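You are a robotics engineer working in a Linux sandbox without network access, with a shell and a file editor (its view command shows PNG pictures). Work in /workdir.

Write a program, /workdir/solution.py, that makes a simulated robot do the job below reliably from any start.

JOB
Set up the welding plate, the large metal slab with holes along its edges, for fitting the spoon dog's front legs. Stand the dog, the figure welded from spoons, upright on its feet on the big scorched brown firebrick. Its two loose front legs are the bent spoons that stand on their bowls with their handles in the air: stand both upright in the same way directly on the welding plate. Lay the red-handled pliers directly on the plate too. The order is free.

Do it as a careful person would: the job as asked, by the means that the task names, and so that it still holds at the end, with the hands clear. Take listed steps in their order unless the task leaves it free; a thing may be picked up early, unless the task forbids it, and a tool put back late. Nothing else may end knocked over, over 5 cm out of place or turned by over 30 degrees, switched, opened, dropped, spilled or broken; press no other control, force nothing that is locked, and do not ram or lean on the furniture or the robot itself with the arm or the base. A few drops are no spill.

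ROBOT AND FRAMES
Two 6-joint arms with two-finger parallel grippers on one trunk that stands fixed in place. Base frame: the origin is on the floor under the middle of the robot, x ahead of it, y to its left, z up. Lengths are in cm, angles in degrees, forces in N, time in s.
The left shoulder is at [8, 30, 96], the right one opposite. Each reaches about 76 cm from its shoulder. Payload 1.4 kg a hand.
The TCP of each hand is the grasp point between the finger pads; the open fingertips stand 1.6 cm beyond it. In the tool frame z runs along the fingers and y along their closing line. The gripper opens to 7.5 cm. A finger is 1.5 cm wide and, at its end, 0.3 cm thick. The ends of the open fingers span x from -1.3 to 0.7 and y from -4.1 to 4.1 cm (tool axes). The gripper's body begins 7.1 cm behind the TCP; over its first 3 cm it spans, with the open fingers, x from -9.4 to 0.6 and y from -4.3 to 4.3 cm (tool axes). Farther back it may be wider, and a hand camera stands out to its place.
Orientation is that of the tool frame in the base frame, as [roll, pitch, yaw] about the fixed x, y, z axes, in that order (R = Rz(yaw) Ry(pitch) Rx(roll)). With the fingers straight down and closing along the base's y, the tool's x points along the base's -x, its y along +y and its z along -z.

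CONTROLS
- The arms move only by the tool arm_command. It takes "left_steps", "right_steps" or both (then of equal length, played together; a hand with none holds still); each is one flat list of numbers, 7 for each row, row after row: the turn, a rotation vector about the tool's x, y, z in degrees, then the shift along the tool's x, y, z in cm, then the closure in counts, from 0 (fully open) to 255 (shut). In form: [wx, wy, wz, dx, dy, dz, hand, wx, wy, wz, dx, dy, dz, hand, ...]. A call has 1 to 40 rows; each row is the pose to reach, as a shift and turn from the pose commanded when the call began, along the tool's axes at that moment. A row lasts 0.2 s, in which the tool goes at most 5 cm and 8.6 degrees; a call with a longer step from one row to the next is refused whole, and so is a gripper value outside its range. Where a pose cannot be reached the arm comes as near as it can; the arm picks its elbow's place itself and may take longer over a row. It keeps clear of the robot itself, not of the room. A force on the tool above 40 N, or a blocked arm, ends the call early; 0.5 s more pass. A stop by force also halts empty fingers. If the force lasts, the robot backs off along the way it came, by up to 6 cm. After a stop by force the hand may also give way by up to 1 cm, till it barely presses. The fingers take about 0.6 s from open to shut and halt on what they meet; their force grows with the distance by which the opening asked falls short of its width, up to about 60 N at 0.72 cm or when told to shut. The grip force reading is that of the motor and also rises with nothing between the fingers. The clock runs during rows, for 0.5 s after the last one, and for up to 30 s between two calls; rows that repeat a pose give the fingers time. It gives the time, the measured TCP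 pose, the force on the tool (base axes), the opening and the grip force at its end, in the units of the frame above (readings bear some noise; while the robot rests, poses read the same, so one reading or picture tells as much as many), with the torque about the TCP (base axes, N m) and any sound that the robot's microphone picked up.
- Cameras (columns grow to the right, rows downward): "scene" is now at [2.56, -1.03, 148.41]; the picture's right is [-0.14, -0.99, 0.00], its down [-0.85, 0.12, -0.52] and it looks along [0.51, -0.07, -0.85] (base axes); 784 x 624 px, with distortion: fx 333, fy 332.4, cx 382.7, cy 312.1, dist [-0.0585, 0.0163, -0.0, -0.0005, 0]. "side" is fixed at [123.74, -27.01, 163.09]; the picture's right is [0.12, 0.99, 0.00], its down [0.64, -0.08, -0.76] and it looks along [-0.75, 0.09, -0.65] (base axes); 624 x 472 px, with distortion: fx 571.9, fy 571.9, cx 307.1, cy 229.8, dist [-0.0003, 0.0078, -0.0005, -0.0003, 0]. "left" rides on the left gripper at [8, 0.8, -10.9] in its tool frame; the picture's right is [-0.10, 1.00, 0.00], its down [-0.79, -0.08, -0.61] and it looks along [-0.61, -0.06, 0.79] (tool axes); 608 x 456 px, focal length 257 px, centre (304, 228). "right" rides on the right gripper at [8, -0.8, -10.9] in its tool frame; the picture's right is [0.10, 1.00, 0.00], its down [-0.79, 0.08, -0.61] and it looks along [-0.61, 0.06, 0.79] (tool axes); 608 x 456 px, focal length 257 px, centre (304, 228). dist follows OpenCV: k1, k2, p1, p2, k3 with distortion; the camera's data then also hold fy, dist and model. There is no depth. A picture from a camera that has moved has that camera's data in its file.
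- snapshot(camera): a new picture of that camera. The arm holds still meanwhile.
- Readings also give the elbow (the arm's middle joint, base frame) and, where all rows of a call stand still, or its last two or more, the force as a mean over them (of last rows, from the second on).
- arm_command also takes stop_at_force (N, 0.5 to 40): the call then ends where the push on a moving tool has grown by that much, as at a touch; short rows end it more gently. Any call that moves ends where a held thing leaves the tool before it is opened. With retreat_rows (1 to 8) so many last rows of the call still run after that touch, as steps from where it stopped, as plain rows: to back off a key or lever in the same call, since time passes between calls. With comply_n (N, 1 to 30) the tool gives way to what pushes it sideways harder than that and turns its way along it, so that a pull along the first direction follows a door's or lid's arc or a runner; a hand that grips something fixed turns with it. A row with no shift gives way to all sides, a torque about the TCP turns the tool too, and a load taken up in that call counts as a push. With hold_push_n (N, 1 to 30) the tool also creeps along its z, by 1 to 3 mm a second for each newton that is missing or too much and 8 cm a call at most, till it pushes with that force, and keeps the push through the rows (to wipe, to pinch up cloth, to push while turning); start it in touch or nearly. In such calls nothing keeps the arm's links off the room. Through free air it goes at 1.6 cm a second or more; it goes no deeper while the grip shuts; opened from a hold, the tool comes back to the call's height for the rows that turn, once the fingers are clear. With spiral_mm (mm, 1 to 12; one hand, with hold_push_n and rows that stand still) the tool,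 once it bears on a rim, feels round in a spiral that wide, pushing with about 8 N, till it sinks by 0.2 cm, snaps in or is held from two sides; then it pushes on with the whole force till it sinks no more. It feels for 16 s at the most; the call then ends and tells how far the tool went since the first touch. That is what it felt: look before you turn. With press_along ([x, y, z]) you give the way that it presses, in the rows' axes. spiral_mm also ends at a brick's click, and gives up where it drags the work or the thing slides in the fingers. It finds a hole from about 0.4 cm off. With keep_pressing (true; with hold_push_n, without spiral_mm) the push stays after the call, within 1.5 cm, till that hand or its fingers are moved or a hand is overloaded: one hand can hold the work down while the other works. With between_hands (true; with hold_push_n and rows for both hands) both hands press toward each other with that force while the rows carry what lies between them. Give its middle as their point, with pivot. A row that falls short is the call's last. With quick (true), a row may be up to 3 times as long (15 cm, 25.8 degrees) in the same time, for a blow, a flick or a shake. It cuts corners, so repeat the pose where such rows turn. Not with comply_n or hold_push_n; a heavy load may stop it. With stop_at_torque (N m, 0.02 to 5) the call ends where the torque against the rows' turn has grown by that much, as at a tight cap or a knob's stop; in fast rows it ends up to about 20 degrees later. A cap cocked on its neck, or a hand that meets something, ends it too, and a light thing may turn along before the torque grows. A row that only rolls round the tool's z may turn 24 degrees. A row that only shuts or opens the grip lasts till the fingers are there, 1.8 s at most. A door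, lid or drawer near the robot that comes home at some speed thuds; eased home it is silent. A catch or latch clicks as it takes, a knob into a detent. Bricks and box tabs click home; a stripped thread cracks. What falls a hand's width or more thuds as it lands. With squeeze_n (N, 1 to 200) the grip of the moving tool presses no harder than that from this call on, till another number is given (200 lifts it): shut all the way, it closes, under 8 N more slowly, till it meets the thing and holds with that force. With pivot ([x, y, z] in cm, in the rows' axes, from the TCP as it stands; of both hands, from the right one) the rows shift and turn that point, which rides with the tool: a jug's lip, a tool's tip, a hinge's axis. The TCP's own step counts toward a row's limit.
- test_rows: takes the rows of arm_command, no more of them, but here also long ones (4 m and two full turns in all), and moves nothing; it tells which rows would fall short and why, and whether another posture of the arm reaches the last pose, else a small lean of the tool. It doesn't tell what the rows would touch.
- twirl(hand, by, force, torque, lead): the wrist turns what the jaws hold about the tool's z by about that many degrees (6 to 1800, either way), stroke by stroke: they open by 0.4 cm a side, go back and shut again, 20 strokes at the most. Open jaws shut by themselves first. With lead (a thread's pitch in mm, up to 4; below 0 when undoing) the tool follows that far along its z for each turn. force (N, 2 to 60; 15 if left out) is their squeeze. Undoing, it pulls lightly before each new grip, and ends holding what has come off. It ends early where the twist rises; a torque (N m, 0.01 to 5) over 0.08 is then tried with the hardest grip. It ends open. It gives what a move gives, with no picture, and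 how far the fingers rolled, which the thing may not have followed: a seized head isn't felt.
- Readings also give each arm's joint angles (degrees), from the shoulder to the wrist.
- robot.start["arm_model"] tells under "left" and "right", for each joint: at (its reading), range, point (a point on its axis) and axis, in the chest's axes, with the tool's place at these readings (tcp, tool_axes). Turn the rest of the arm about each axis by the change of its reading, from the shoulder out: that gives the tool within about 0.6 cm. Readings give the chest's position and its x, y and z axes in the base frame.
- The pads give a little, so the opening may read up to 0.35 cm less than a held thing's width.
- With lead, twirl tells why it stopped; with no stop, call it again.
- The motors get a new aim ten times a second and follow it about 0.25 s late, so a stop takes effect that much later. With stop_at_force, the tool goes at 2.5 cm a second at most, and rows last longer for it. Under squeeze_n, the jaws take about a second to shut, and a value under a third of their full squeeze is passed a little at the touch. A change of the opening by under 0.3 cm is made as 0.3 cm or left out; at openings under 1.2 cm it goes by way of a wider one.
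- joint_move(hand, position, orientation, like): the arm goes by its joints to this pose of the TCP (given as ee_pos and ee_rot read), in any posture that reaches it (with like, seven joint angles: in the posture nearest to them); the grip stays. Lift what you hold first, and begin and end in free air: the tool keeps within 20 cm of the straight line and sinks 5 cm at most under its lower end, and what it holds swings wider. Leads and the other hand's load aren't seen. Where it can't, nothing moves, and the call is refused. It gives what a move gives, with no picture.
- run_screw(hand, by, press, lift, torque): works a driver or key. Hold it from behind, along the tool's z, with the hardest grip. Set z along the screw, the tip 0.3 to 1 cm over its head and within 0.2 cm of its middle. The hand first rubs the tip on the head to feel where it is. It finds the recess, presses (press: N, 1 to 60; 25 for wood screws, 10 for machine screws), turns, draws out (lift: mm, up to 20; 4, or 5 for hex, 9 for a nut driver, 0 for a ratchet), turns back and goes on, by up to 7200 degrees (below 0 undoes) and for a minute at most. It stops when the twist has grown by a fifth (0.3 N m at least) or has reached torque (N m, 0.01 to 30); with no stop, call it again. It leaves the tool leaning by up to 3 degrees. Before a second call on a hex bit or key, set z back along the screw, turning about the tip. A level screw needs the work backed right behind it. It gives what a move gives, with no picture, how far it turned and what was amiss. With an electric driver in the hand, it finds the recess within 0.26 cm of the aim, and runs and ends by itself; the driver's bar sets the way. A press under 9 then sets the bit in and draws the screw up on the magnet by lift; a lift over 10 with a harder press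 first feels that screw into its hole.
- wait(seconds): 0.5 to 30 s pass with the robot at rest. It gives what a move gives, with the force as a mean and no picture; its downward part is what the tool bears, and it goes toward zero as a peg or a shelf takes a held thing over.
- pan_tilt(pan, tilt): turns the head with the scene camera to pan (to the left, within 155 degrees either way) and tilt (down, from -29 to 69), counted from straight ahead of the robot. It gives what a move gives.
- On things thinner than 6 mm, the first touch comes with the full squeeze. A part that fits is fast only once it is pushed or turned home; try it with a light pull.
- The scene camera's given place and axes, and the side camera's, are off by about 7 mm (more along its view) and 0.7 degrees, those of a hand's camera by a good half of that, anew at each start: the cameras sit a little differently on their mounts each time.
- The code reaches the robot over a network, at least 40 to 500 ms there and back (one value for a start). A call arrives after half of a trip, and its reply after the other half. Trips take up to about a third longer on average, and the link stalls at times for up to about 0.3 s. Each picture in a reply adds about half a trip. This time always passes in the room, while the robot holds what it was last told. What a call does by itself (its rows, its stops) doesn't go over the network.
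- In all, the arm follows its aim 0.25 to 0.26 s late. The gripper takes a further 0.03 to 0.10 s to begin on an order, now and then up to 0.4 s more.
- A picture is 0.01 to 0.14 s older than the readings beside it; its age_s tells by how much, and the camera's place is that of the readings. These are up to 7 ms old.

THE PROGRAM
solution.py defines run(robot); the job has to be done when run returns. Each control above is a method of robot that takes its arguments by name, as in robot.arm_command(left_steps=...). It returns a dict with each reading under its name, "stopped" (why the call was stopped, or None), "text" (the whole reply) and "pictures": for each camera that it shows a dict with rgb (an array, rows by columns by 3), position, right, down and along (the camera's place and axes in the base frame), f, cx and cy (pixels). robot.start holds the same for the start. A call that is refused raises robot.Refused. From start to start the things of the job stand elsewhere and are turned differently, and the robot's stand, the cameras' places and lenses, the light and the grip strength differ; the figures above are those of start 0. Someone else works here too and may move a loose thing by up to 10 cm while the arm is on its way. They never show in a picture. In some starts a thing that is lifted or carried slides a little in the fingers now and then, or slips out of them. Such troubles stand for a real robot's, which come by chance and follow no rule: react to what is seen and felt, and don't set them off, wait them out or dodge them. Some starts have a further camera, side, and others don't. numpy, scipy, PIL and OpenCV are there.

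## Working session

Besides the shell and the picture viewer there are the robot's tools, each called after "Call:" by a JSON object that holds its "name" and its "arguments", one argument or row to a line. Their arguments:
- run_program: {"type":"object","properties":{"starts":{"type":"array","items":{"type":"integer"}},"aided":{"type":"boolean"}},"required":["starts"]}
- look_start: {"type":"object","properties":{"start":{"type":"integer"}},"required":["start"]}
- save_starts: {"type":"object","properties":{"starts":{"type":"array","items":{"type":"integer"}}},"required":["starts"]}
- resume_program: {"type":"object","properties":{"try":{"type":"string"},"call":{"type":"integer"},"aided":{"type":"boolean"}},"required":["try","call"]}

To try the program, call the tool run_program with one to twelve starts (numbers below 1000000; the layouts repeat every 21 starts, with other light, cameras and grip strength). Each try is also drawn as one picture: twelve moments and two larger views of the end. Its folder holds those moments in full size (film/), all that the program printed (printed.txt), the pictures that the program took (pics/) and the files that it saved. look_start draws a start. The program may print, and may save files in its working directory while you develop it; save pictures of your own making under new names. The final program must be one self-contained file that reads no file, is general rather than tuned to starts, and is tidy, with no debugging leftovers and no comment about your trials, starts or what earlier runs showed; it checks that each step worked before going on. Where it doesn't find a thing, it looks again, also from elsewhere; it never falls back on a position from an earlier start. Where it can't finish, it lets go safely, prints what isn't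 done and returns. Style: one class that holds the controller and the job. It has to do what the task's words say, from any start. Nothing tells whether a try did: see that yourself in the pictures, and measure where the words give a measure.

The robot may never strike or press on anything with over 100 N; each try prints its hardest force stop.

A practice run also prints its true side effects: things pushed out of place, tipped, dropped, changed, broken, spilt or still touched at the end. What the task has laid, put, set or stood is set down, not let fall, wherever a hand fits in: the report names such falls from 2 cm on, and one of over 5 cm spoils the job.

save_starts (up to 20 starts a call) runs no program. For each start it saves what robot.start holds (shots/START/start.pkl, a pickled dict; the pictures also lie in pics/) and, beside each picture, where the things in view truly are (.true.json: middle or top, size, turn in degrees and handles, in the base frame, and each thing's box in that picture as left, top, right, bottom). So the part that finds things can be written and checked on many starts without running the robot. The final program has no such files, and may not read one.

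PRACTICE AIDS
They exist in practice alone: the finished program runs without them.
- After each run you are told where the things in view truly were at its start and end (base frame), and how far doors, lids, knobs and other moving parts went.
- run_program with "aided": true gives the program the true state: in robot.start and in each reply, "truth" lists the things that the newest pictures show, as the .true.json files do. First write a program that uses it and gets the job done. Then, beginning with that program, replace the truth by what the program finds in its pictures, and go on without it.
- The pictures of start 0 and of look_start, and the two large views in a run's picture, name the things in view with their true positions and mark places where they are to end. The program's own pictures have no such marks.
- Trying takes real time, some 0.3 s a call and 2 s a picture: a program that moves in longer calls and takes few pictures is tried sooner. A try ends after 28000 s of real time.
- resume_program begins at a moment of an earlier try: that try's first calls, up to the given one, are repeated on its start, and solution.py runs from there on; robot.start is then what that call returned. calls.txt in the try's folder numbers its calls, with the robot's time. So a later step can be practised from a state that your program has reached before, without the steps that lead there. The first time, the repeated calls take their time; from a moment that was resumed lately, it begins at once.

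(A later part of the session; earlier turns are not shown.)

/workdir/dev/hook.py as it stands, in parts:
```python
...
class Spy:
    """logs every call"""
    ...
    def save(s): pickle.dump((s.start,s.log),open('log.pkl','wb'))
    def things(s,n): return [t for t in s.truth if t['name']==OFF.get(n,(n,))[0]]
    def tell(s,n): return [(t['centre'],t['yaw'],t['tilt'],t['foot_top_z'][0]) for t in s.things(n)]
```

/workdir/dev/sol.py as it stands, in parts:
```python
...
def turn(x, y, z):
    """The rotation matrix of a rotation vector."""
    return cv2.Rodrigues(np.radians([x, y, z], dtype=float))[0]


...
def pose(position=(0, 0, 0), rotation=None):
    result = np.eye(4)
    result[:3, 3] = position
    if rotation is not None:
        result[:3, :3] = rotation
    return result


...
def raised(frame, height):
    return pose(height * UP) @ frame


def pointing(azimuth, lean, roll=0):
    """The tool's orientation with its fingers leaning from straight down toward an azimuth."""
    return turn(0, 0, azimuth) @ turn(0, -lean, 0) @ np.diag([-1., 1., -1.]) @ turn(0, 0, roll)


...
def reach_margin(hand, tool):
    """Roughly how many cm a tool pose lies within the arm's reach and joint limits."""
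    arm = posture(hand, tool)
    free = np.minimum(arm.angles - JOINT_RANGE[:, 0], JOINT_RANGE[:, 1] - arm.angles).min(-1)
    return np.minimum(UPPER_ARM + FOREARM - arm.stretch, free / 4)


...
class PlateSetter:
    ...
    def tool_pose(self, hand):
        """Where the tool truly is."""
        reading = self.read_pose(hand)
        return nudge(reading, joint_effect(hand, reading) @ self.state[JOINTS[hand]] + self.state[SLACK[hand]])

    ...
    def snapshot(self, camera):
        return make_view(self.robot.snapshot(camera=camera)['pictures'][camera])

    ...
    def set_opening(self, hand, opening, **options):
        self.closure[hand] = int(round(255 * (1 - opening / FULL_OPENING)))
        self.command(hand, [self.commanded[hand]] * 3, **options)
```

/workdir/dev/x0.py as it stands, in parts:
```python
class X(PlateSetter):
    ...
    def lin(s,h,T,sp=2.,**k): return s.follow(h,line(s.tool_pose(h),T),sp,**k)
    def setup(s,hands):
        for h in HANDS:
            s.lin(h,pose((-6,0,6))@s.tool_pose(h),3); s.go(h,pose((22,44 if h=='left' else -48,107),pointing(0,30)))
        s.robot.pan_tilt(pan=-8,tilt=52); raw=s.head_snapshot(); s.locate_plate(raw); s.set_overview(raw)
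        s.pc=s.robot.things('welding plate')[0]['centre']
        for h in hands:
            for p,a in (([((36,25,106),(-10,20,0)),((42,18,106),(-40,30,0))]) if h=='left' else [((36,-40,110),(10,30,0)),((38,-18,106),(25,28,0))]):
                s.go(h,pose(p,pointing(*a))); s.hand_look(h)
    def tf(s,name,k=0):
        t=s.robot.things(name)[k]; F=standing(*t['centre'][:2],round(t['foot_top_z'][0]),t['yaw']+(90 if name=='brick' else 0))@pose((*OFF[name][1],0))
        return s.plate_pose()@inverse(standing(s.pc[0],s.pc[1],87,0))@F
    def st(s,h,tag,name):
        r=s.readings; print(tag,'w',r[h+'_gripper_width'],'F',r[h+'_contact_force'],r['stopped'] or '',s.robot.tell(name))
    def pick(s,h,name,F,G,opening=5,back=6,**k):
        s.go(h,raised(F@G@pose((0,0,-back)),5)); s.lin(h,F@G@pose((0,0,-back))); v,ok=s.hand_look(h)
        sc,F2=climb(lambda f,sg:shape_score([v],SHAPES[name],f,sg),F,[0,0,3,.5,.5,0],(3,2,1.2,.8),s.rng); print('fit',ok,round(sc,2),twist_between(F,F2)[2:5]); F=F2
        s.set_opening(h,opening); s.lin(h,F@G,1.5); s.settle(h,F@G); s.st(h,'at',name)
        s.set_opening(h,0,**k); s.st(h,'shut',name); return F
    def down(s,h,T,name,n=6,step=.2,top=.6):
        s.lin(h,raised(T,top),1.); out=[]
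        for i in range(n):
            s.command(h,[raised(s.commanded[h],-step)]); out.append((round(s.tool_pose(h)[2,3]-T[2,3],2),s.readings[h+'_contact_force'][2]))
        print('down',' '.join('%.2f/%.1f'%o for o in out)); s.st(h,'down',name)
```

```bash
cd /workdir; cat src/p5_class.py src/p7_motion.py; cat dev/hook.py dev/x0.py dev/x1.py dev/mk.sh
```

```text
# ---------------------------------------------------------------- the job

BENCH_HEIGHT = 85.
HEAD_AIMS = ((-8, 52), (-25, 50), (12, 50), (-8, 40))

# Where the unknowns lie in the calibration state, and how far each may be expected to be off.
HEAD, PLATE = np.arange(0, 6), np.arange(6, 10)
JOINTS = {'left': np.arange(10, 16), 'right': np.arange(28, 34)}
MOUNT = {hand: JOINTS[hand] + 6 for hand in HANDS}
SLACK = {hand: JOINTS[hand] + 12 for hand in HANDS}
SLACK_SPREAD = np.array([.25] * 3 + [.12] * 3)
STATE_SPREAD = np.r_[[.45] * 3, .4, .4, .6, 20, 20, .4, 20,
                     np.tile(np.r_[.9, .9, .9, 1.5, 1.5, 2.5, [.3] * 3, .25, .25, .35, SLACK_SPREAD], 2)]


class Trouble(Exception):
    """A step did not work out."""


class PlateSetter:
    """Calibrates the robot, finds the things and moves them to their places."""

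    def __init__(self, robot):
        self.robot = robot
        self.readings = robot.start
        self.rng = np.random.default_rng(0)
        self.state = np.zeros(len(STATE_SPREAD))
        self.covariance = np.diag(STATE_SPREAD ** 2)
        self.commanded = {hand: self.read_pose(hand) for hand in HANDS}
        self.closure = dict.fromkeys(HANDS, 0)
        self.overview = None
        self.things = {}

    # ------------------------------------------------------------ calibration

    def read_pose(self, hand):
        rotation = Rotation.from_euler('xyz', self.readings[hand + '_ee_rot'], degrees=True)
        return pose(self.readings[hand + '_ee_pos'], rotation.as_matrix())

    def opening(self, hand):
        return self.readings[hand + '_gripper_width']

    def tool_pose(self, hand):
        """Where the tool truly is."""
        reading = self.read_pose(hand)
        return nudge(reading, joint_effect(hand, reading) @ self.state[JOINTS[hand]] + self.state[SLACK[hand]])

    def reading_for(self, hand, tool):
        """What the arm reads when the tool truly is at a pose."""
        reading = tool
        for _ in range(2):
            reading = nudge(tool, -joint_effect(hand, reading) @ self.state[JOINTS[hand]] - self.state[SLACK[hand]])
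        return reading

    @staticmethod
    def head_view(raw, state):
        return raw._replace(frame=raw.frame @ nudge(np.eye(4), state[HEAD]))

    @staticmethod
    def camera_mount(hand, state):
        return CAMERA_IN_TOOL[hand] @ nudge(np.eye(4), state[MOUNT[hand]])

    def plate_pose(self, state=None):
        x, y, z, yaw = (self.state if state is None else state)[PLATE]
        return standing(x, y, BENCH_HEIGHT + PLATE_THICKNESS + z, yaw)

    def fused(self, misfit, unknowns, start=None):
        """The state and covariance that also explain misfit(state), an array of pixel errors in
        units of their noise. Starting from a given state, outliers get little weight."""
        prior = np.linalg.inv(self.covariance)
        state = (self.state if start is None else start).copy()
        for round_ in range(4):
            errors = misfit(state)
            jacobian = np.zeros((errors.size, len(state)))
            for index in unknowns:
                probe = state.copy()
                probe[index] += .01
                jacobian[:, index] = (misfit(probe) - errors).ravel() / .01
            weights = np.repeat(1 / (1 + (errors ** 2).sum(1)), 2)
            if start is None and round_ == 0:
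                weights[:] = 1
            information = prior + jacobian.T @ (jacobian * weights[:, None])
            state -= np.linalg.solve(information, prior @ (state - self.state) + jacobian.T @ (weights * errors.ravel()))
        return state, np.linalg.inv(information)

    def find_holes(self, view):
        """Pixels of the round dark spots that could be the plate's holes."""
        cell = .2
        x, y = np.meshgrid(np.arange(20, 100, cell), np.arange(-90, 70, cell), indexing='ij')
        pixels = project(view, np.dstack([x, y, np.full_like(x, self.plate_pose()[2, 3])]))
        top = sample(np.where(view.hidden, np.float32(0), channel(view, 'grey')), pixels)
        ring = disc(8) - np.pad(disc(6), 2)
        darkness = cv2.erode(blurred(top, 1), ring) - blurred(top, 2)
        peaks = np.argwhere((darkness > .4) & (darkness == cv2.dilate(darkness, disc(5))) & (top > 0))
        spots = []
        for i, j in sorted(peaks, key=lambda peak: -darkness[tuple(peak)])[:25]:
            window = np.s_[max(i - 6, 0):i + 7, max(j - 6, 0):j + 7]
            brightness = np.exp(top[window])
            weights = np.clip(.7 - brightness / np.percentile(brightness, 80), 0, .3)
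            if 25 < weights.sum() / .3 < 80:
                spots.append((pixels[window] * weights[..., None]).sum((0, 1)) / weights.sum())
        return np.array(spots).reshape(-1, 2)

    def locate_plate(self, raw):
        """Finds the plate by the pattern of its holes and calibrates the head camera on it."""
        view = self.head_view(raw, self.state)
        pixels = self.find_holes(view)
        if len(pixels) < 4:
            return False
        spots = at_height(view, pixels, self.plate_pose()[2, 3])[:, :2] @ [1, 1j]
        holes = PLATE_HOLES[:, :2] @ [1, 1j]
        best = 0
        for a, b in itertools.combinations(range(len(spots)), 2):
            for i, j in itertools.permutations(range(len(holes)), 2):
                factor = (spots[b] - spots[a]) / (holes[j] - holes[i])
                if abs(abs(factor) - 1) < .04:
                    centre = spots[a] - factor * holes[i]
                    gaps = np.abs((centre + factor * holes)[:, None] - spots)
                    merit = np.clip(1 - gaps.min(1) ** 2, 0, 1).sum()
                    if merit > best:
                        best, match = merit, (centre, factor, gaps.min(1) < 1, gaps.argmin(1))
        if best < 4.3:
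            return False
        centre, factor, seen, spot = match
        self.state[PLATE[[0, 1, 3]]] = centre.real, centre.imag, np.degrees(np.angle(factor))
        loose = PLATE[[0, 1, 3]]
        self.covariance[loose], self.covariance[:, loose] = 0, 0
        self.covariance[loose, loose] = STATE_SPREAD[loose] ** 2
        self.state, self.covariance = self.fused(
            lambda state: (project(self.head_view(raw, state), apply(self.plate_pose(state), PLATE_HOLES[seen]))
                           - pixels[spot[seen]]) / .5, np.r_[HEAD, PLATE])
        return True

    def plate_corners(self):
        return apply(self.plate_pose(), np.c_[PLATE_TOP, np.zeros(4)])[:, :2]

    def ground_points(self, view, pixels):
        """Where rays meet the bare plate or bench, and whether it is the plate."""
        height = self.plate_pose()[2, 3]
        on_plate = inside_by(self.plate_corners(), at_height(view, pixels, height)) > 0
        return at_height(view, pixels, height - PLATE_THICKNESS * ~on_plate), on_plate

    def calibrate_fingers(self, hand, raw):
        """Tells from the fingers' outlines how the camera sits on the hand."""
        view = raw._replace(frame=self.camera_mount(hand, self.state), hidden=np.zeros_like(raw.hidden), cache={})
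        edges = finger_edges(self.opening(hand))
        doubt = np.sqrt(np.diag(self.covariance)[MOUNT[hand][3]])
        _, found = climb(lambda frames, sigma: edge_support(view, edges, frames, sigma).mean(1), np.eye(4),
                         [.3, .3, .3, .3, .3, .3], (3, 2, 1.2, .8) if doubt > .15 else (2, 1.2, .8), self.rng)
        support = edge_support(view, edges, found[None], .8)[0]
        if min(half.mean() for half in np.split(support, 2)) > .4:
            marks = edges.points[np.linspace(0, len(support) - 1, 8).astype(int)]
            pixels = project(view, apply(found, marks))
            self.state, self.covariance = self.fused(
                lambda state: project(raw._replace(frame=self.camera_mount(hand, state)), marks) - pixels, MOUNT[hand])

    def mask_gripper(self, hand, raw):
        """Marks the fingers and the gripper's body in a hand picture."""
        view = raw._replace(frame=self.camera_mount(hand, self.state))
        finger = np.vstack([(.65, 6.1, -6.), FINGER_OUTLINE, (-4.6, 3.75, -3.9), (-6., 3.75, -7.)])
        finger -= [0, (FULL_OPENING - self.opening(hand)) / 2, 0]
        body = np.array([(x, y, z) for x, z in ((0., -5.2), (.65, -10.)) for y in (-6.2, 6.2)])
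        for part in (finger, finger * [1, -1, 1]):
            cv2.fillPoly(raw.hidden, [project(view, part).astype(np.int32)], 1)
        cv2.fillConvexPoly(raw.hidden, cv2.convexHull(project(view, body).astype(np.int32)), 1)
        raw.hidden[:] = cv2.dilate(raw.hidden, disc(3))

    def calibrate_hand(self, hand, raw):
        """Finds the hand camera's true pose by matching the bench's texture to the overview.
        Gives the calibrated view, and whether the match succeeded."""
        reading = raw.frame @ inverse(CAMERA_IN_TOOL[hand])
        effect = joint_effect(hand, reading)
        slack = SLACK[hand]
        self.state[slack], self.covariance[slack], self.covariance[:, slack] = 0, 0, 0
        self.covariance[slack, slack] = SLACK_SPREAD ** 2

        def hand_view(state):
            return raw._replace(
                frame=nudge(reading, effect @ state[JOINTS[hand]] + state[slack]) @ self.camera_mount(hand, state))

        rows, columns = raw.hidden.shape
        grid = np.dstack(np.meshgrid(np.arange(columns), np.arange(rows)))
        seen = grain(cv2.pyrDown(channel(raw, 'grey')))
        doubt = np.sqrt(np.trace(effect[:3] @ self.covariance[np.ix_(JOINTS[hand], JOINTS[hand])] @ effect[:3].T))
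        state = self.state
        for reach in (22, 7, 3) if doubt > 1.5 else (7, 3):
            view, head = hand_view(state), self.head_view(self.overview, state)
            source = project(head, self.ground_points(view, grid)[0])
            usable = (sample(self.bare, source) > 0) & (rays(view, grid)[..., 2] < -.25) & (raw.hidden == 0)
            expected = grain(cv2.pyrDown(sample(channel(head, 'grey'), source)))
            origins, pixels = (2 * half_size for half_size in match_patches(expected, seen, usable[::2, ::2], reach))
            if len(origins) > 12 and reach > 3:
                keep = agreeing(rays(view, origins), rays(view, pixels), .015, self.rng)
                origins, pixels = origins[keep], pixels[keep]
            if len(origins) <= 12:
                return hand_view(self.state), False
            points, on_plate = self.ground_points(view, origins)
            marks = project(head, points)

            def misfit(state):
                heights = self.plate_pose(state)[2, 3] - PLATE_THICKNESS * ~on_plate
                points = at_height(self.head_view(self.overview, state), marks, heights)
                return (project(hand_view(state), points) - pixels) / 1.5

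            state, covariance = self.fused(misfit, np.r_[HEAD, PLATE[2], JOINTS[hand], MOUNT[hand], slack],
                                           state if reach == 3 else None)
        matched = (np.linalg.norm(misfit(state), axis=1) < 1).sum() > 15
        if matched:
            self.state, self.covariance = state, covariance
        return hand_view(self.state), matched

    # ------------------------------------------------------------ seeing

    def snapshot(self, camera):
        return make_view(self.robot.snapshot(camera=camera)['pictures'][camera])

    def hand_look(self, hand):
        """A calibrated picture of a hand's camera."""
        raw = self.snapshot(hand)
        if self.closure[hand] < 200:
            self.calibrate_fingers(hand, raw)
        self.mask_gripper(hand, raw)
        return self.calibrate_hand(hand, raw)

    def head_snapshot(self):
        """A picture of the head camera with the arms masked."""
        raw = self.snapshot('scene')
        view = self.head_view(raw, self.state)
        for hand in HANDS:
            centres, radii = arm_balls(hand, self.tool_pose(hand), self.opening(hand))
            depths = apply(inverse(view.frame), centres)[:, 2]
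            for pixel, size in zip(project(view, centres), (radii + .5) * 1.1 * view.focal[0] / np.maximum(depths, 5)):
                cv2.circle(raw.hidden, tuple(map(int, pixel)), int(size), 1, -1)
        return raw

    def set_overview(self, raw):
        """Keeps a head picture as the map of the bench, split into bare surface and clutter."""
        self.overview = raw
        view = self.head_view(raw, self.state)
        rows, columns = raw.hidden.shape
        points, _ = self.ground_points(view, np.dstack(np.meshgrid(np.arange(columns), np.arange(rows))))
        grey = blurred(channel(raw, 'grey'), .8)
        near = (np.abs(points[..., 0] - 65) < 45) & (np.abs(points[..., 1]) < 75) & (raw.hidden == 0)
        light = near & (grey > np.percentile(grey[near], 85) - .9)
        tint = np.log(blurred(raw.rgb.astype(np.float32), 1) + 20)
        tint = tint - tint.mean(-1, keepdims=True)
        coloured = np.linalg.norm(tint - np.median(tint[light], 0), axis=-1) > .12
        level = cv2.medianBlur(np.uint8(grey * 40), 41) / 40
        dark = (grey < level - .55) | (grey < np.median(grey[light]) - 1.1)
        for pixel in project(view, apply(self.plate_pose(), PLATE_HOLES)):
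            dark &= cv2.circle(np.ones_like(raw.hidden), tuple(map(int, pixel)), int(view.focal[0] / 60), 0, -1) > 0
        self.clutter = cv2.morphologyEx(np.uint8((dark | coloured) & near), cv2.MORPH_CLOSE, disc(2))
        self.bare = np.uint8(near & (self.clutter == 0))

    # ------------------------------------------------------------ moving

    def command(self, hand, poses, **options):
        """Plays commanded poses as rows, one each, and tells why the call was stopped, if it was."""
        for first in range(0, len(poses), 40):
            origin = inverse(self.commanded[hand])
            steps = [origin @ target for target in poses[first:first + 40]]
            rows = [float(value) for step in steps
                    for value in (*turn_of(step[:3, :3]), *step[:3, 3], self.closure[hand])]
            self.readings = self.robot.arm_command(**{hand + '_steps': rows}, **options)
            if self.readings['stopped']:
                self.commanded[hand] = self.read_pose(hand)
                return self.readings['stopped']
            self.commanded[hand] = self.commanded[hand] @ steps[-1]
        return None

    def follow(self, hand, path, speed=3., **options):
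        """Moves the tool through true poses at up to speed cm a row, starting and ending gently."""
        here = self.commanded[hand]
        knots = [here] + [self.reading_for(hand, tool) for tool in path]
        twists = np.array([twist_between(a, b) for a, b in zip(knots, knots[1:])])
        run = np.r_[0, np.cumsum(np.maximum(np.linalg.norm(twists[:, :3], axis=1) / 2,
                                            np.linalg.norm(twists[:, 3:], axis=1)) + 1e-6)]
        count = int(run[-1] / speed) + 3
        pace = np.minimum(np.minimum(np.arange(1, count + 1), np.arange(count, 0, -1)) * .35, 1)
        places = np.interp(np.cumsum(pace) / pace.sum() * run[-1], run, np.arange(len(knots)))
        starts = np.minimum(places.astype(int), len(twists) - 1)
        return self.command(hand, [nudge(knots[i], twists[i] * (place - i)) for i, place in zip(starts, places)],
                            **options)

    def settle(self, hand, tool):
        """Makes up for what the soft joints fall short of a pose."""
        for _ in range(2):
            miss = twist_between(self.tool_pose(hand), tool)
            if np.linalg.norm(miss[3:]) < .15 or np.linalg.norm(miss[3:]) > 2:
                break
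            self.command(hand, [nudge(self.commanded[hand], .8 * miss)] * 2)

    def set_opening(self, hand, opening, **options):
        self.closure[hand] = int(round(255 * (1 - opening / FULL_OPENING)))
        self.command(hand, [self.commanded[hand]] * 3, **options)

# ======== dev helpers
import pickle, json, time
np.set_printoptions(precision=2,suppress=True,linewidth=200)
OFF={'leg':('bent spoon leg',(-.45,0)),'dog':('spoon dog',(5,0)),'pliers':('pliers',(0,1.)),'brick':('scorched firebrick',(1.7,.7))}
class Spy:
    """logs every call"""
    def __init__(s,r): s.r=r; s.start=r.start; s.Refused=r.Refused; s.log=[]; s.truth=r.start.get('truth'); s.n=0
    def __getattr__(s,n):
        def f(**k):
            rep=getattr(s.r,n)(**k); s.n+=1
            if 'truth' in rep: s.truth=rep['truth']
            s.log.append((n,k,{a:b for a,b in rep.items() if a!='text'})); return rep
        return f
    def save(s): pickle.dump((s.start,s.log),open('log.pkl','wb'))
    def things(s,n): return [t for t in s.truth if t['name']==OFF.get(n,(n,))[0]]
    def tell(s,n): return [(t['centre'],t['yaw'],t['tilt'],t['foot_top_z'][0]) for t in s.things(n)]
class X(PlateSetter):
    def go(s,h,T,sp=3.5): return s.follow(h,sweep(h,s.tool_pose(h),T),sp)
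    def lin(s,h,T,sp=2.,**k): return s.follow(h,line(s.tool_pose(h),T),sp,**k)
    def setup(s,hands):
        for h in HANDS:
            s.lin(h,pose((-6,0,6))@s.tool_pose(h),3); s.go(h,pose((22,44 if h=='left' else -48,107),pointing(0,30)))
        s.robot.pan_tilt(pan=-8,tilt=52); raw=s.head_snapshot(); s.locate_plate(raw); s.set_overview(raw)
        s.pc=s.robot.things('welding plate')[0]['centre']
        for h in hands:
            for p,a in (([((36,25,106),(-10,20,0)),((42,18,106),(-40,30,0))]) if h=='left' else [((36,-40,110),(10,30,0)),((38,-18,106),(25,28,0))]):
                s.go(h,pose(p,pointing(*a))); s.hand_look(h)
    def tf(s,name,k=0):
        t=s.robot.things(name)[k]; F=standing(*t['centre'][:2],round(t['foot_top_z'][0]),t['yaw']+(90 if name=='brick' else 0))@pose((*OFF[name][1],0))
        return s.plate_pose()@inverse(standing(s.pc[0],s.pc[1],87,0))@F
    def st(s,h,tag,name):
        r=s.readings; print(tag,'w',r[h+'_gripper_width'],'F',r[h+'_contact_force'],r['stopped'] or '',s.robot.tell(name))
    def pick(s,h,name,F,G,opening=5,back=6,**k):
        s.go(h,raised(F@G@pose((0,0,-back)),5)); s.lin(h,F@G@pose((0,0,-back))); v,ok=s.hand_look(h)
        sc,F2=climb(lambda f,sg:shape_score([v],SHAPES[name],f,sg),F,[0,0,3,.5,.5,0],(3,2,1.2,.8),s.rng); print('fit',ok,round(sc,2),twist_between(F,F2)[2:5]); F=F2
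        s.set_opening(h,opening); s.lin(h,F@G,1.5); s.settle(h,F@G); s.st(h,'at',name)
        s.set_opening(h,0,**k); s.st(h,'shut',name); return F
    def down(s,h,T,name,n=6,step=.2,top=.6):
        s.lin(h,raised(T,top),1.); out=[]
        for i in range(n):
            s.command(h,[raised(s.commanded[h],-step)]); out.append((round(s.tool_pose(h)[2,3]-T[2,3],2),s.readings[h+'_contact_force'][2]))
        print('down',' '.join('%.2f/%.1f'%o for o in out)); s.st(h,'down',name)
def run(robot):
    r=Spy(robot); s=X(r); s.setup(['right']); h='right'
    F=s.tf('dog')
    for G in (pose((6.45,0,15.9),pointing(180,45)),pose((6.45,0,15.9),turn(0,7,0)@pointing(90,45))):
        F=s.pick(h,'dog',F,G)
        s.lin(h,raised(F@G,4),1); s.snapshot('scene'); s.snapshot('side'); s.snapshot(h); s.st(h,'lifted','dog'); r.wait(seconds=3); s.st(h,'later','dog')
        s.down(h,F@G,'dog'); s.set_opening(h,5); s.st(h,'open','dog'); s.lin(h,F@G@pose((0,0,-7))); s.lin(h,raised(s.tool_pose(h),5)); s.set_opening(h,7.5); s.snapshot('scene'); s.st(h,'away','dog')
        if r.things('dog')[0]['tilt']>5: break
        F=s.tf('dog')
    r.save()
#!/bin/bash
# builds /workdir/dev/sol.py (clean) from the parts
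cat /workdir/src/p*.py > /workdir/dev/sol.py
```

Call:
{"name": "run_program", "arguments": {
  "starts": [0],
  "aided": true
}}

```text
start 0: the program ran to its end; ended at 55 s after 35 calls; force stops 0; side effects: none; picture: runs/005_start0/film.png
truly, at the start (base frame, cm): spoon dog middle [58.6, -27.2, 96.2], turned -152.0 degrees; scorched firebrick middle [56.9, -8.2, 88.5], turned -90.0 degrees; bent spoon leg middle [50.6, 11.9, 91.1], turned 98.0 degrees; welding plate middle [53.8, -30.3, 86.0], turned -90.0 degrees; bent spoon leg middle [46.5, 23.5, 91.1], turned -89.0 degrees; pliers middle [58.2, 18.9, 85.8], turned -90.0 degrees; teaspoon middle [46.5, 36.0, 85.4], turned -90.0 degrees; teaspoon middle [54.9, 33.5, 85.4], turned -93.0 degrees; spoon handle middle [49.1, 47.5, 85.4], turned to 0.0 degrees (shut 0.0, open 90.0); teaspoon middle [59.7, 33.0, 85.4], turned -86.0 degrees; spoon handle middle [54.2, 46.5, 85.4], turned to 0.0 degrees (shut 0.0, open 90.0); earth clamp middle [41.3, 4.6, 86.2], turned -90.0 degrees; earth clamp lever middle [41.3, 5.0, 89.8], turned to -1.0 degrees (shut 0.0, open 22.0); top bench drawer middle [58.0, 25.2, 71.5], slid to 0.0 (shut 0.0, open 38.0); spoon handle middle [59.8, 46.5, 85.4], turned to 0.0 degrees (shut 0.0, open 90.0); steel shim middle [43.6, -6.0, 87.3], turned -98.0 degrees
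truly, at the end (base frame, cm): spoon dog middle [60.7, -25.9, 93.0], turned -148.0 degrees; scorched firebrick middle [56.9, -8.2, 88.5], turned -90.0 degrees; bent spoon leg middle [50.6, 11.9, 91.1], turned 98.0 degrees; welding plate middle [53.8, -30.3, 86.0], turned -90.0 degrees; bent spoon leg middle [46.5, 23.5, 91.1], turned -89.0 degrees; pliers middle [58.2, 18.9, 85.8], turned -90.0 degrees; teaspoon middle [46.5, 36.0, 85.4], turned -90.0 degrees; white firebrick middle [58.9, -56.1, 88.4], turned -90.0 degrees; spoon handle middle [49.1, 47.5, 85.4], turned to 0.0 degrees (shut 0.0, open 90.0); tablespoon middle [49.0, 58.4, 85.5], turned -89.0 degrees; steel shim middle [43.6, -6.0, 87.3], turned -98.0 degrees; spoon handle offcut middle [45.4, -5.5, 87.5], turned -112.0 degrees; spoon handle middle [54.2, 46.5, 85.4], turned to 0.0 degrees (shut 0.0, open 90.0); teaspoon middle [54.9, 33.5, 85.4], turned -93.0 degrees; tablespoon middle [54.6, 57.4, 85.5], turned -92.0 degrees; spoon handle middle [59.8, 46.5, 85.4], turned to 0.0 degrees (shut 0.0, open 90.0)
truly, parts that move: spoon handle turns from 0 (shut) to 90 (open) degrees: 0 at the start, 0 to 0 on the way, 0 at the end; spoon handle turns from 0 (shut) to 90 (open) degrees: 0 at the start, 0 to 0 on the way, 0 at the end; earth clamp lever turns from 0 (shut) to 22 (open) degrees: -1 at the start, -1 to -1 on the way, -1 at the end; top bench drawer slides from 0 (shut) to 380 (open) mm: 0 at the start, 0 to 0 on the way, 0 at the end; spoon handle turns from 0 (shut) to 90 (open) degrees: 0 at the start, 0 to 0 on the way, 0 at the end
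fit True 0.26 [ 0.67 -0.03 -0.17]
at w 5.0 F [-0.2, -0.1, -0.3]  [([58.6, -27.2, 96.2], -152.0, 0, 87.0)]
shut w 1.26 F [-1.8, -0.1, 0.1]  [([58.6, -27.2, 96.2], -151.0, 0, 87.0)]
lifted w 1.26 F [-3.7, 0.8, -4.3]  [([55.8, -28.2, 96.4], -151.0, 16, 84.0)]
later w 1.26 F [-3.7, 0.8, -4.3]  [([55.8, -28.2, 96.4], -151.0, 16, 84.0)]
down 1.69/3.8 1.66/5.9 1.63/5.3 1.61/8.3 1.58/9.0 1.56/8.5
down w 1.22 F [2.4, -1.5, 8.5]  [([57.0, -27.7, 95.6], -149.0, 14, 83.7)]
open w 5.04 F [-0.4, 0.6, 1.6]  [([60.7, -25.9, 93.0], -148.0, 40, 78.0)]
away w 7.49 F [-3.0, 1.5, -2.8]  [([60.7, -25.9, 93.0], -148.0, 40, 78.0)]
```

View /workdir/start0/pics/000_scene.png

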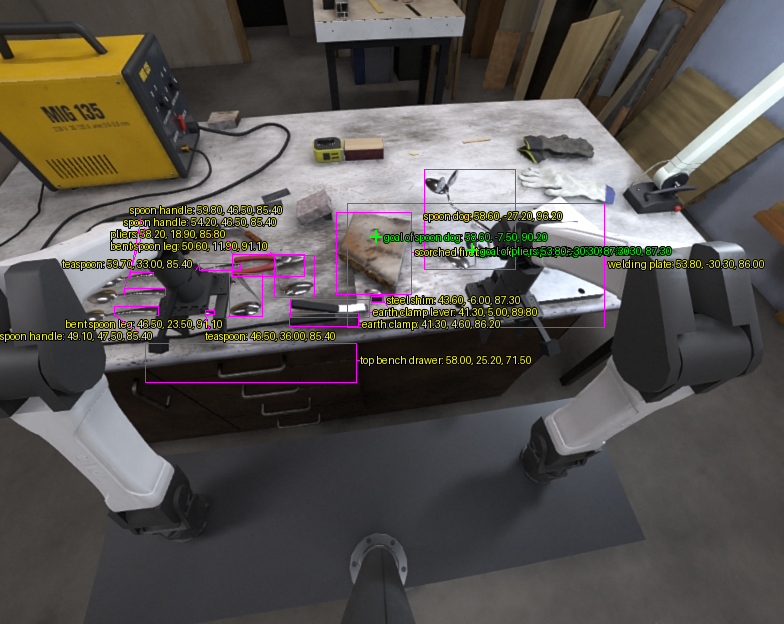

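```bash
cd /workdir; ls runs/005_start0 runs/005_start0/pics runs/005_start0/film; cat runs/005_start0/calls.txt | cut -c1-150 | tail -22
```

```text
runs/005_start0:
calls.txt
film
film.png
log.pkl
pics
printed.txt
solution.py

runs/005_start0/film:
00_0s.png
01_6s.png
02_11s.png
03_17s.png
04_23s.png
05_29s.png
06_34s.png
07_41s.png
08_46s.png
09_53s.png
10_55s.png
11_55s.png

runs/005_start0/pics:
000_left.json
000_left.png
000_right.json
000_right.png
000_scene.json
000_scene.png
000_side.json
000_side.png
007_scene.json
007_scene.png
009_right.json
009_right.png
012_right.json
012_right.png
016_right.json
016_right.png
025_scene.json
025_scene.png
026_side.json
026_side.png
027_right.json
027_right.png
043_scene.json
043_scene.png
14 25.5 s arm_command
15 27.6 s arm_command
16 28.8 s arm_command
17 30.1 s arm_command
18 31.7 s arm_command
19 33.9 s arm_command
20 34.2 s snapshot
21 34.7 s snapshot
22 35.1 s snapshot
23 39.1 s wait
24 41.1 s arm_command
25 42.1 s arm_command
26 43.1 s arm_command
27 44.1 s arm_command
28 45.1 s arm_command
29 46.2 s arm_command
30 47.2 s arm_command
31 48.9 s arm_command
32 50.9 s arm_command
33 52.8 s arm_command
34 54.4 s arm_command
35 54.7 s snapshot
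```

View /workdir/runs/005_start0/film.png

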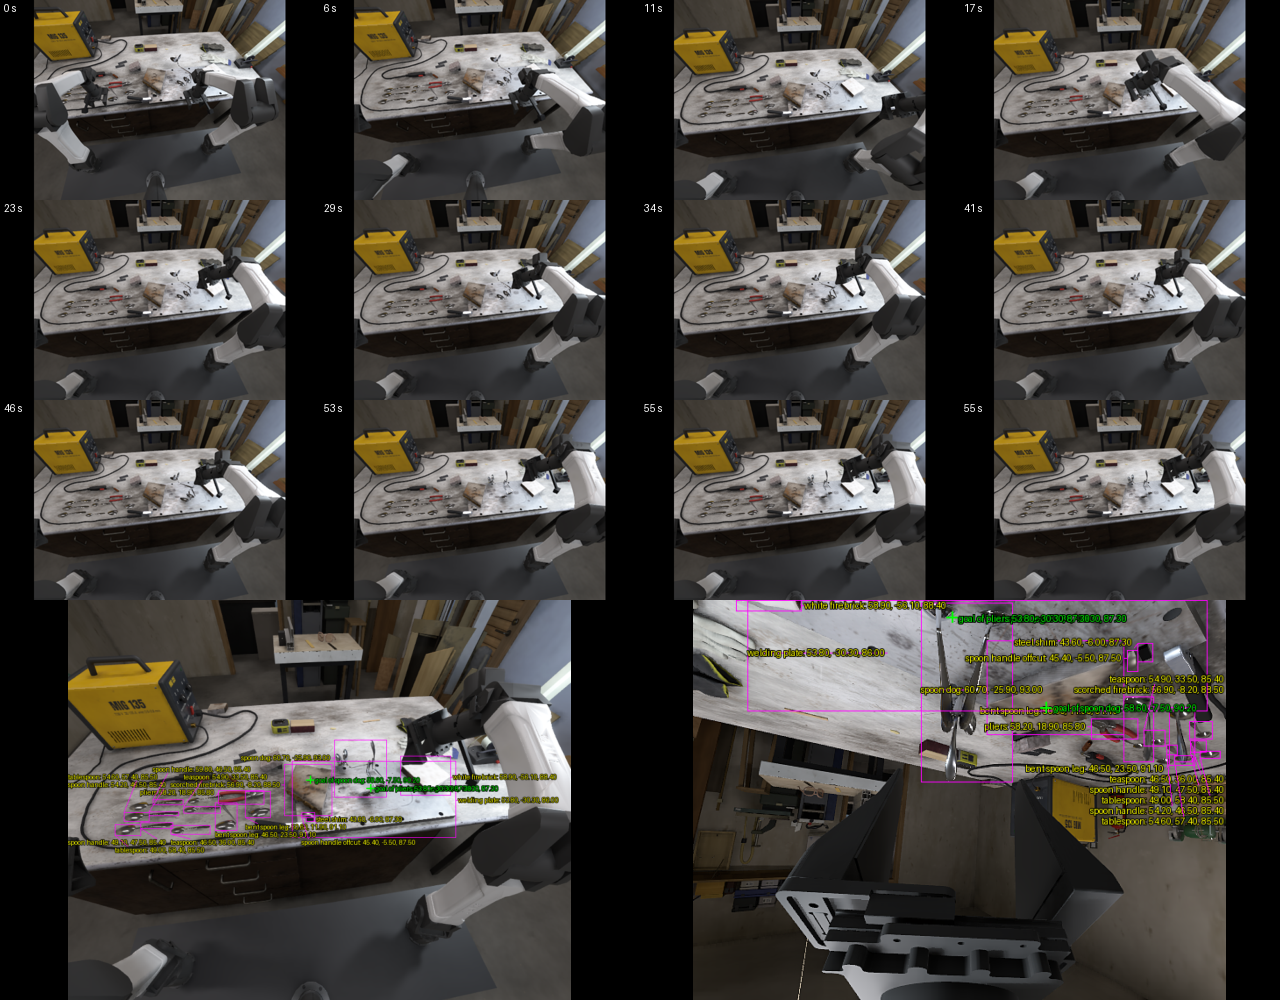

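```bash
cd /workdir; python3 -c "
import cv2,numpy as np
p='runs/005_start0/pics/'
a=cv2.imread(p+'016_right.png')[::-1,::-1]; b=cv2.imread(p+'027_right.png')[::-1,::-1]
c=cv2.imread(p+'026_side.png'); c=cv2.resize(c[130:358,130:434],(608,456),interpolation=cv2.INTER_CUBIC)
d=cv2.imread('start0/pics/000_side.png'); d=cv2.resize(d[130:358,130:434],(608,456),interpolation=cv2.INTER_CUBIC)
cv2.imwrite('dev/v.png',np.vstack([np.hstack([a,b]),np.hstack([d,c])]))"
```

```text
(no output)
```

View /workdir/dev/v.png

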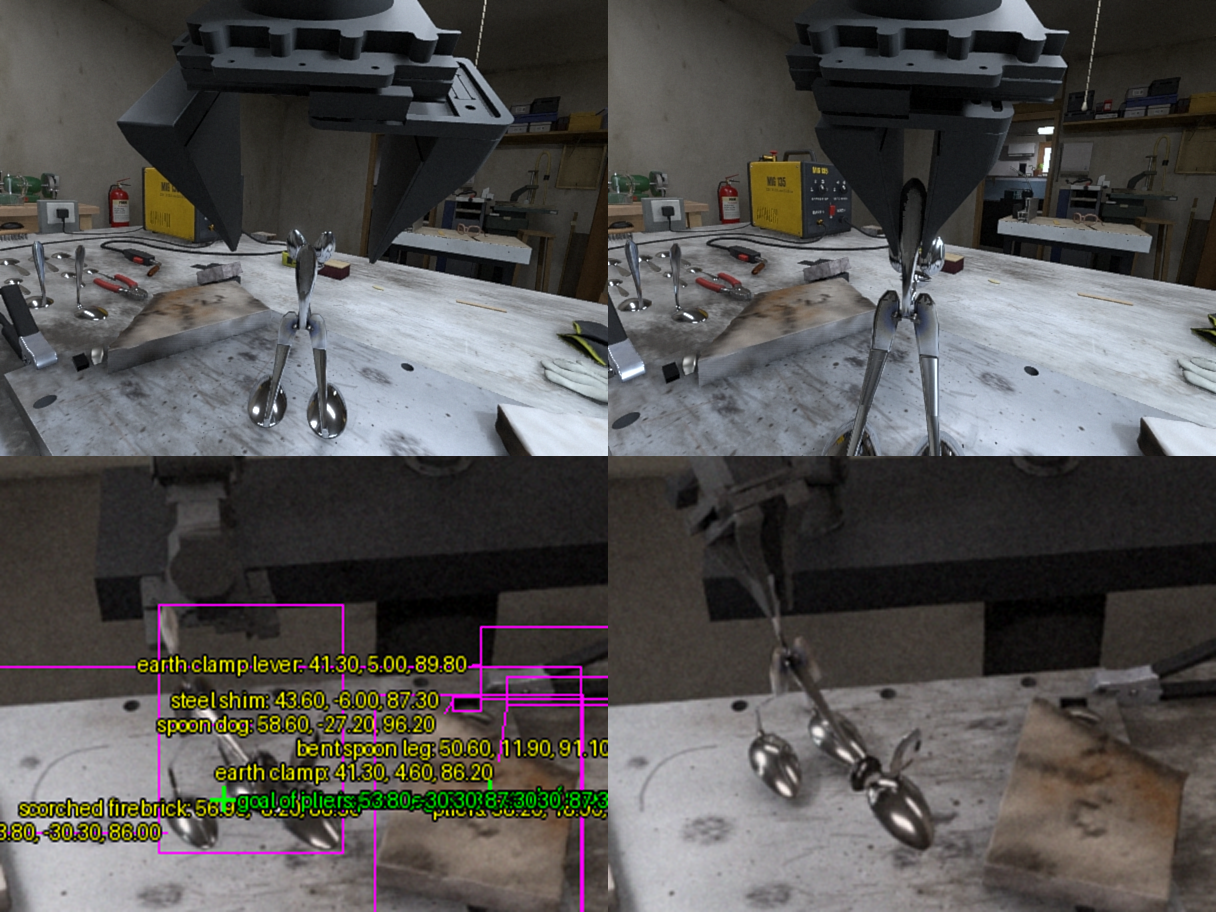

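```bash
cd /workdir; cat > dev/x1.py <<'E'
def run(robot):
    r=Spy(robot); s=X(r); s.setup(['right']); h='right'
    F=s.tf('dog')
    for lean,deep,tilt in ((50,0,0),(60,1,3),(60,1,6),(60,1,9)):
        G=pose((6.5,0,16.2),turn(0,7,0)@pointing(90,lean))@pose((0,0,deep))
        print('margin',reach_margin(h,F@G))
        F=s.pick(h,'dog',F,G)
        s.lin(h,raised(F@G,4),1); s.snapshot('scene'); s.snapshot('side'); s.snapshot(h); s.st(h,'lifted','dog')
        F=F@pose((-3,0,0))@pose(rotation=turn(0,-tilt,0))@pose((3,0,0))
        s.down(h,F@G,'dog',n=5); s.set_opening(h,5); s.snapshot('scene'); s.st(h,'open','dog'); s.lin(h,F@G@pose((0,0,-7))); s.lin(h,raised(s.tool_pose(h),5)); s.set_opening(h,7.5); s.snapshot('scene'); s.st(h,'away','dog')
        if r.things('dog')[0]['tilt']>5: break
        F=s.tf('dog')
    r.save()
E
cat dev/sol.py dev/hook.py dev/x0.py dev/x1.py > solution.py
```

```text
(no output)
```

Call:
{"name": "run_program", "arguments": {
  "starts": [0],
  "aided": true
}}

```text
start 0: the program ran to its end; ended at 53 s after 34 calls; force stops 0; side effects: none; picture: runs/006_start0/film.png
truly, at the start (base frame, cm): spoon dog middle [58.6, -27.2, 96.2], turned -152.0 degrees; scorched firebrick middle [56.9, -8.2, 88.5], turned -90.0 degrees; bent spoon leg middle [50.6, 11.9, 91.1], turned 98.0 degrees; welding plate middle [53.8, -30.3, 86.0], turned -90.0 degrees; bent spoon leg middle [46.5, 23.5, 91.1], turned -89.0 degrees; pliers middle [58.2, 18.9, 85.8], turned -90.0 degrees; teaspoon middle [46.5, 36.0, 85.4], turned -90.0 degrees; teaspoon middle [54.9, 33.5, 85.4], turned -93.0 degrees; spoon handle middle [49.1, 47.5, 85.4], turned to 0.0 degrees (shut 0.0, open 90.0); teaspoon middle [59.7, 33.0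, 85.4], turned -86.0 degrees; spoon handle middle [54.2, 46.5, 85.4], turned to 0.0 degrees (shut 0.0, open 90.0); earth clamp middle [41.3, 4.6, 86.2], turned -90.0 degrees; earth clamp lever middle [41.3, 5.0, 89.8], turned to -1.0 degrees (shut 0.0, open 22.0); top bench drawer middle [58.0, 25.2, 71.5], slid to 0.0 (shut 0.0, open 38.0); spoon handle middle [59.8, 46.5, 85.4], turned to 0.0 degrees (shut 0.0, open 90.0); steel shim middle [43.6, -6.0, 87.3], turned -98.0 degrees
truly, at the end (base frame, cm): spoon dog middle [66.3, -24.5, 92.3], turned -153.0 degrees; scorched firebrick middle [56.9, -8.2, 88.5], turned -90.0 degrees; bent spoon leg middle [50.6, 11.9, 91.1], turned 98.0 degrees; welding plate middle [53.8, -30.3, 86.0], turned -90.0 degrees; bent spoon leg middle [46.5, 23.5, 91.1], turned -89.0 degrees; pliers middle [58.2, 18.9, 85.8], turned -90.0 degrees; steel shim middle [43.6, -6.0, 87.3], turned -98.0 degrees; spoon handle offcut middle [45.4, -5.5, 87.5], turned -112.0 degrees; teaspoon middle [46.5, 36.0, 85.4], turned -90.0 degrees; spoon handle middle [49.1, 47.5, 85.4], turned to 0.0 degrees (shut 0.0, open 90.0); tablespoon middle [49.0, 58.4, 85.5], turned -89.0 degrees; white firebrick middle [58.9, -56.1, 88.4], turned -90.0 degrees; spoon handle middle [54.2, 46.5, 85.4], turned to 0.0 degrees (shut 0.0, open 90.0); earth clamp lever middle [41.3, 5.0, 89.8], turned to -1.0 degrees (shut 0.0, open 22.0); teaspoon middle [54.9, 33.5, 85.4], turned -93.0 degrees; tablespoon middle [54.6, 57.4, 85.5], turned -92.0 degrees
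truly, parts that move: spoon handle turns from 0 (shut) to 90 (open) degrees: 0 at the start, 0 to 0 on the way, 0 at the end; spoon handle turns from 0 (shut) to 90 (open) degrees: 0 at the start, 0 to 0 on the way, 0 at the end; earth clamp lever turns from 0 (shut) to 22 (open) degrees: -1 at the start, -1 to -1 on the way, -1 at the end; top bench drawer slides from 0 (shut) to 380 (open) mm: 0 at the start, 0 to 0 on the way, 0 at the end; spoon handle turns from 0 (shut) to 90 (open) degrees: 0 at the start, 0 to 0 on the way, 0 at the end
margin 8.750683819351769
fit True 0.29 [-2.24 -0.03 -0.07]
at w 5.0 F [-1.1, 0.3, 1.2]  [([58.6, -27.2, 96.2], -152.0, 0, 87.0)]
shut w 0.22 F [0.7, 1.0, 3.1]  [([58.8, -27.4, 96.2], -153.0, 0, 87.0)]
lifted w 0.22 F [-7.2, -2.8, -6.2]  [([57.5, -27.6, 99.0], -153.0, 3, 89.2)]
down 0.11/2.0 0.03/2.3 -0.03/2.4 -0.09/3.2 -0.13/3.7
down w 0.22 F [3.8, 1.8, 3.7]  [([58.7, -27.6, 96.2], -153.0, 0, 87.0)]
open w 5.0 F [0.4, -0.9, -0.4]  [([59.7, -27.2, 95.9], -153.0, 7, 85.3)]
away w 7.49 F [-1.8, -1.3, -1.4]  [([66.3, -24.5, 92.3], -153.0, 45, 77.0)]
```

```bash
cd /workdir; cat > dev/x1.py <<'E'
def run(robot):
    r=Spy(robot); s=X(r); s.setup(['right']); h='right'
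    F=s.tf('dog')
    G=pose((6.5,0,16.2),turn(0,7,0)@pointing(90,60))@pose((0,0,1))
    F=s.pick(h,'dog',F,G)
    s.lin(h,raised(F@G,4),1); s.snapshot('scene'); s.snapshot('side'); s.snapshot(h); s.st(h,'lifted','dog')
    s.down(h,F@G,'dog',n=5)
    s.set_opening(h,.7); s.snapshot('scene'); s.st(h,'open','dog')
    s.set_opening(h,1.2); s.snapshot('scene'); s.st(h,'open','dog')
    T=s.tool_pose(h)
    for d in (.4,.8,1.1,1.4,1.7,2.,2.4,0):
        s.lin(h,pose(-d*F[:3,0])@T,.3); s.snapshot('scene'); print(d,round((T[:3,3]-s.tool_pose(h)[:3,3])@F[:3,0],2),r.tell('dog'))
    s.set_opening(h,2); s.set_opening(h,5); s.snapshot('scene'); s.st(h,'open','dog'); s.lin(h,F@G@pose((0,0,-7))); s.lin(h,raised(s.tool_pose(h),5)); s.set_opening(h,7.5); s.snapshot('scene'); s.st(h,'away','dog')
    r.save()
E
cat dev/sol.py dev/hook.py dev/x0.py dev/x1.py > solution.py
```

```text
(no output)
```

Call:
{"name": "run_program", "arguments": {
  "starts": [0],
  "aided": true
}}

```text
start 0: the program ran to its end; ended at 75 s after 54 calls; force stops 0; side effects: none; picture: runs/007_start0/film.png
truly, at the start (base frame, cm): spoon dog middle [58.6, -27.2, 96.2], turned -152.0 degrees; scorched firebrick middle [56.9, -8.2, 88.5], turned -90.0 degrees; bent spoon leg middle [50.6, 11.9, 91.1], turned 98.0 degrees; welding plate middle [53.8, -30.3, 86.0], turned -90.0 degrees; bent spoon leg middle [46.5, 23.5, 91.1], turned -89.0 degrees; pliers middle [58.2, 18.9, 85.8], turned -90.0 degrees; teaspoon middle [46.5, 36.0, 85.4], turned -90.0 degrees; teaspoon middle [54.9, 33.5, 85.4], turned -93.0 degrees; spoon handle middle [49.1, 47.5, 85.4], turned to 0.0 degrees (shut 0.0, open 90.0); teaspoon middle [59.7, 33.0, 85.4], turned -86.0 degrees; spoon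 handle middle [54.2, 46.5, 85.4], turned to 0.0 degrees (shut 0.0, open 90.0); earth clamp middle [41.3, 4.6, 86.2], turned -90.0 degrees; earth clamp lever middle [41.3, 5.0, 89.8], turned to -1.0 degrees (shut 0.0, open 22.0); top bench drawer middle [58.0, 25.2, 71.5], slid to 0.0 (shut 0.0, open 38.0); spoon handle middle [59.8, 46.5, 85.4], turned to 0.0 degrees (shut 0.0, open 90.0); steel shim middle [43.6, -6.0, 87.3], turned -98.0 degrees
truly, at the end (base frame, cm): spoon dog middle [58.3, -27.2, 96.2], turned -151.0 degrees; scorched firebrick middle [56.9, -8.2, 88.5], turned -90.0 degrees; bent spoon leg middle [50.6, 11.9, 91.1], turned 98.0 degrees; welding plate middle [53.8, -30.3, 86.0], turned -90.0 degrees; bent spoon leg middle [46.5, 23.5, 91.1], turned -89.0 degrees; pliers middle [58.2, 18.9, 85.8], turned -90.0 degrees; steel shim middle [43.6, -6.0, 87.3], turned -98.0 degrees; spoon handle offcut middle [45.4, -5.5, 87.5], turned -112.0 degrees; teaspoon middle [46.5, 36.0, 85.4], turned -90.0 degrees; spoon handle middle [49.1, 47.5, 85.4], turned to 0.0 degrees (shut 0.0, open 90.0); tablespoon middle [49.0, 58.4, 85.5], turned -89.0 degrees; white firebrick middle [58.9, -56.1, 88.4], turned -90.0 degrees; spoon handle middle [54.2, 46.5, 85.4], turned to 0.0 degrees (shut 0.0, open 90.0); earth clamp lever middle [41.3, 5.0, 89.8], turned to -1.0 degrees (shut 0.0, open 22.0); teaspoon middle [54.9, 33.5, 85.4], turned -93.0 degrees; tablespoon middle [54.6, 57.4, 85.5], turned -92.0 degrees
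truly, parts that move: spoon handle turns from 0 (shut) to 90 (open) degrees: 0 at the start, 0 to 0 on the way, 0 at the end; spoon handle turns from 0 (shut) to 90 (open) degrees: 0 at the start, 0 to 0 on the way, 0 at the end; earth clamp lever turns from 0 (shut) to 22 (open) degrees: -1 at the start, -1 to -1 on the way, -1 at the end; top bench drawer slides from 0 (shut) to 380 (open) mm: 0 at the start, 0 to 0 on the way, 0 at the end; spoon handle turns from 0 (shut) to 90 (open) degrees: 0 at the start, 0 to 0 on the way, 0 at the end
fit True 0.19 [-1.88 -0.12  0.01]
at w 5.0 F [3.3, 2.1, 3.0]  [([58.6, -27.2, 96.2], -152.0, 0, 87.0)]
shut w 0.18 F [-0.1, -0.5, 1.0]  [([58.6, -27.2, 96.2], -152.0, 0, 87.0)]
lifted w 0.18 F [-8.1, -3.7, -7.6]  [([57.3, -27.3, 98.7], -151.0, 3, 88.8)]
down 0.22/1.1 0.15/1.6 0.10/2.8 0.05/2.4 0.01/2.7
down w 0.18 F [3.7, 2.1, 2.7]  [([58.3, -27.2, 96.2], -151.0, 0, 87.0)]
open w 0.76 F [2.4, 1.8, 0.7]  [([58.3, -27.2, 96.2], -151.0, 0, 87.0)]
open w 1.15 F [-2.6, -1.2, -0.4]  [([58.3, -27.2, 96.2], -151.0, 0, 87.0)]
0.4 0.24 [([58.3, -27.2, 96.2], -151.0, 0, 87.0)]
0.8 0.56 [([58.3, -27.2, 96.2], -151.0, 0, 87.0)]
1.1 0.86 [([58.4, -27.2, 96.2], -151.0, 1, 86.8)]
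1.4 1.2 [([59.0, -26.9, 96.0], -151.0, 5, 85.9)]
1.7 1.52 [([59.1, -26.8, 96.0], -151.0, 5, 85.7)]
2.0 1.8 [([59.2, -26.8, 96.0], -151.0, 6, 85.5)]
2.4 2.16 [([59.3, -26.7, 95.9], -151.0, 7, 85.2)]
0 0.19 [([58.3, -27.2, 96.2], -151.0, 0, 87.0)]
open w 4.97 F [4.4, 2.5, 0.9]  [([58.3, -27.2, 96.2], -151.0, 0, 87.0)]
away w 7.45 F [-2.5, -2.7, -3.5]  [([58.3, -27.2, 96.2], -151.0, 0, 87.0)]
```

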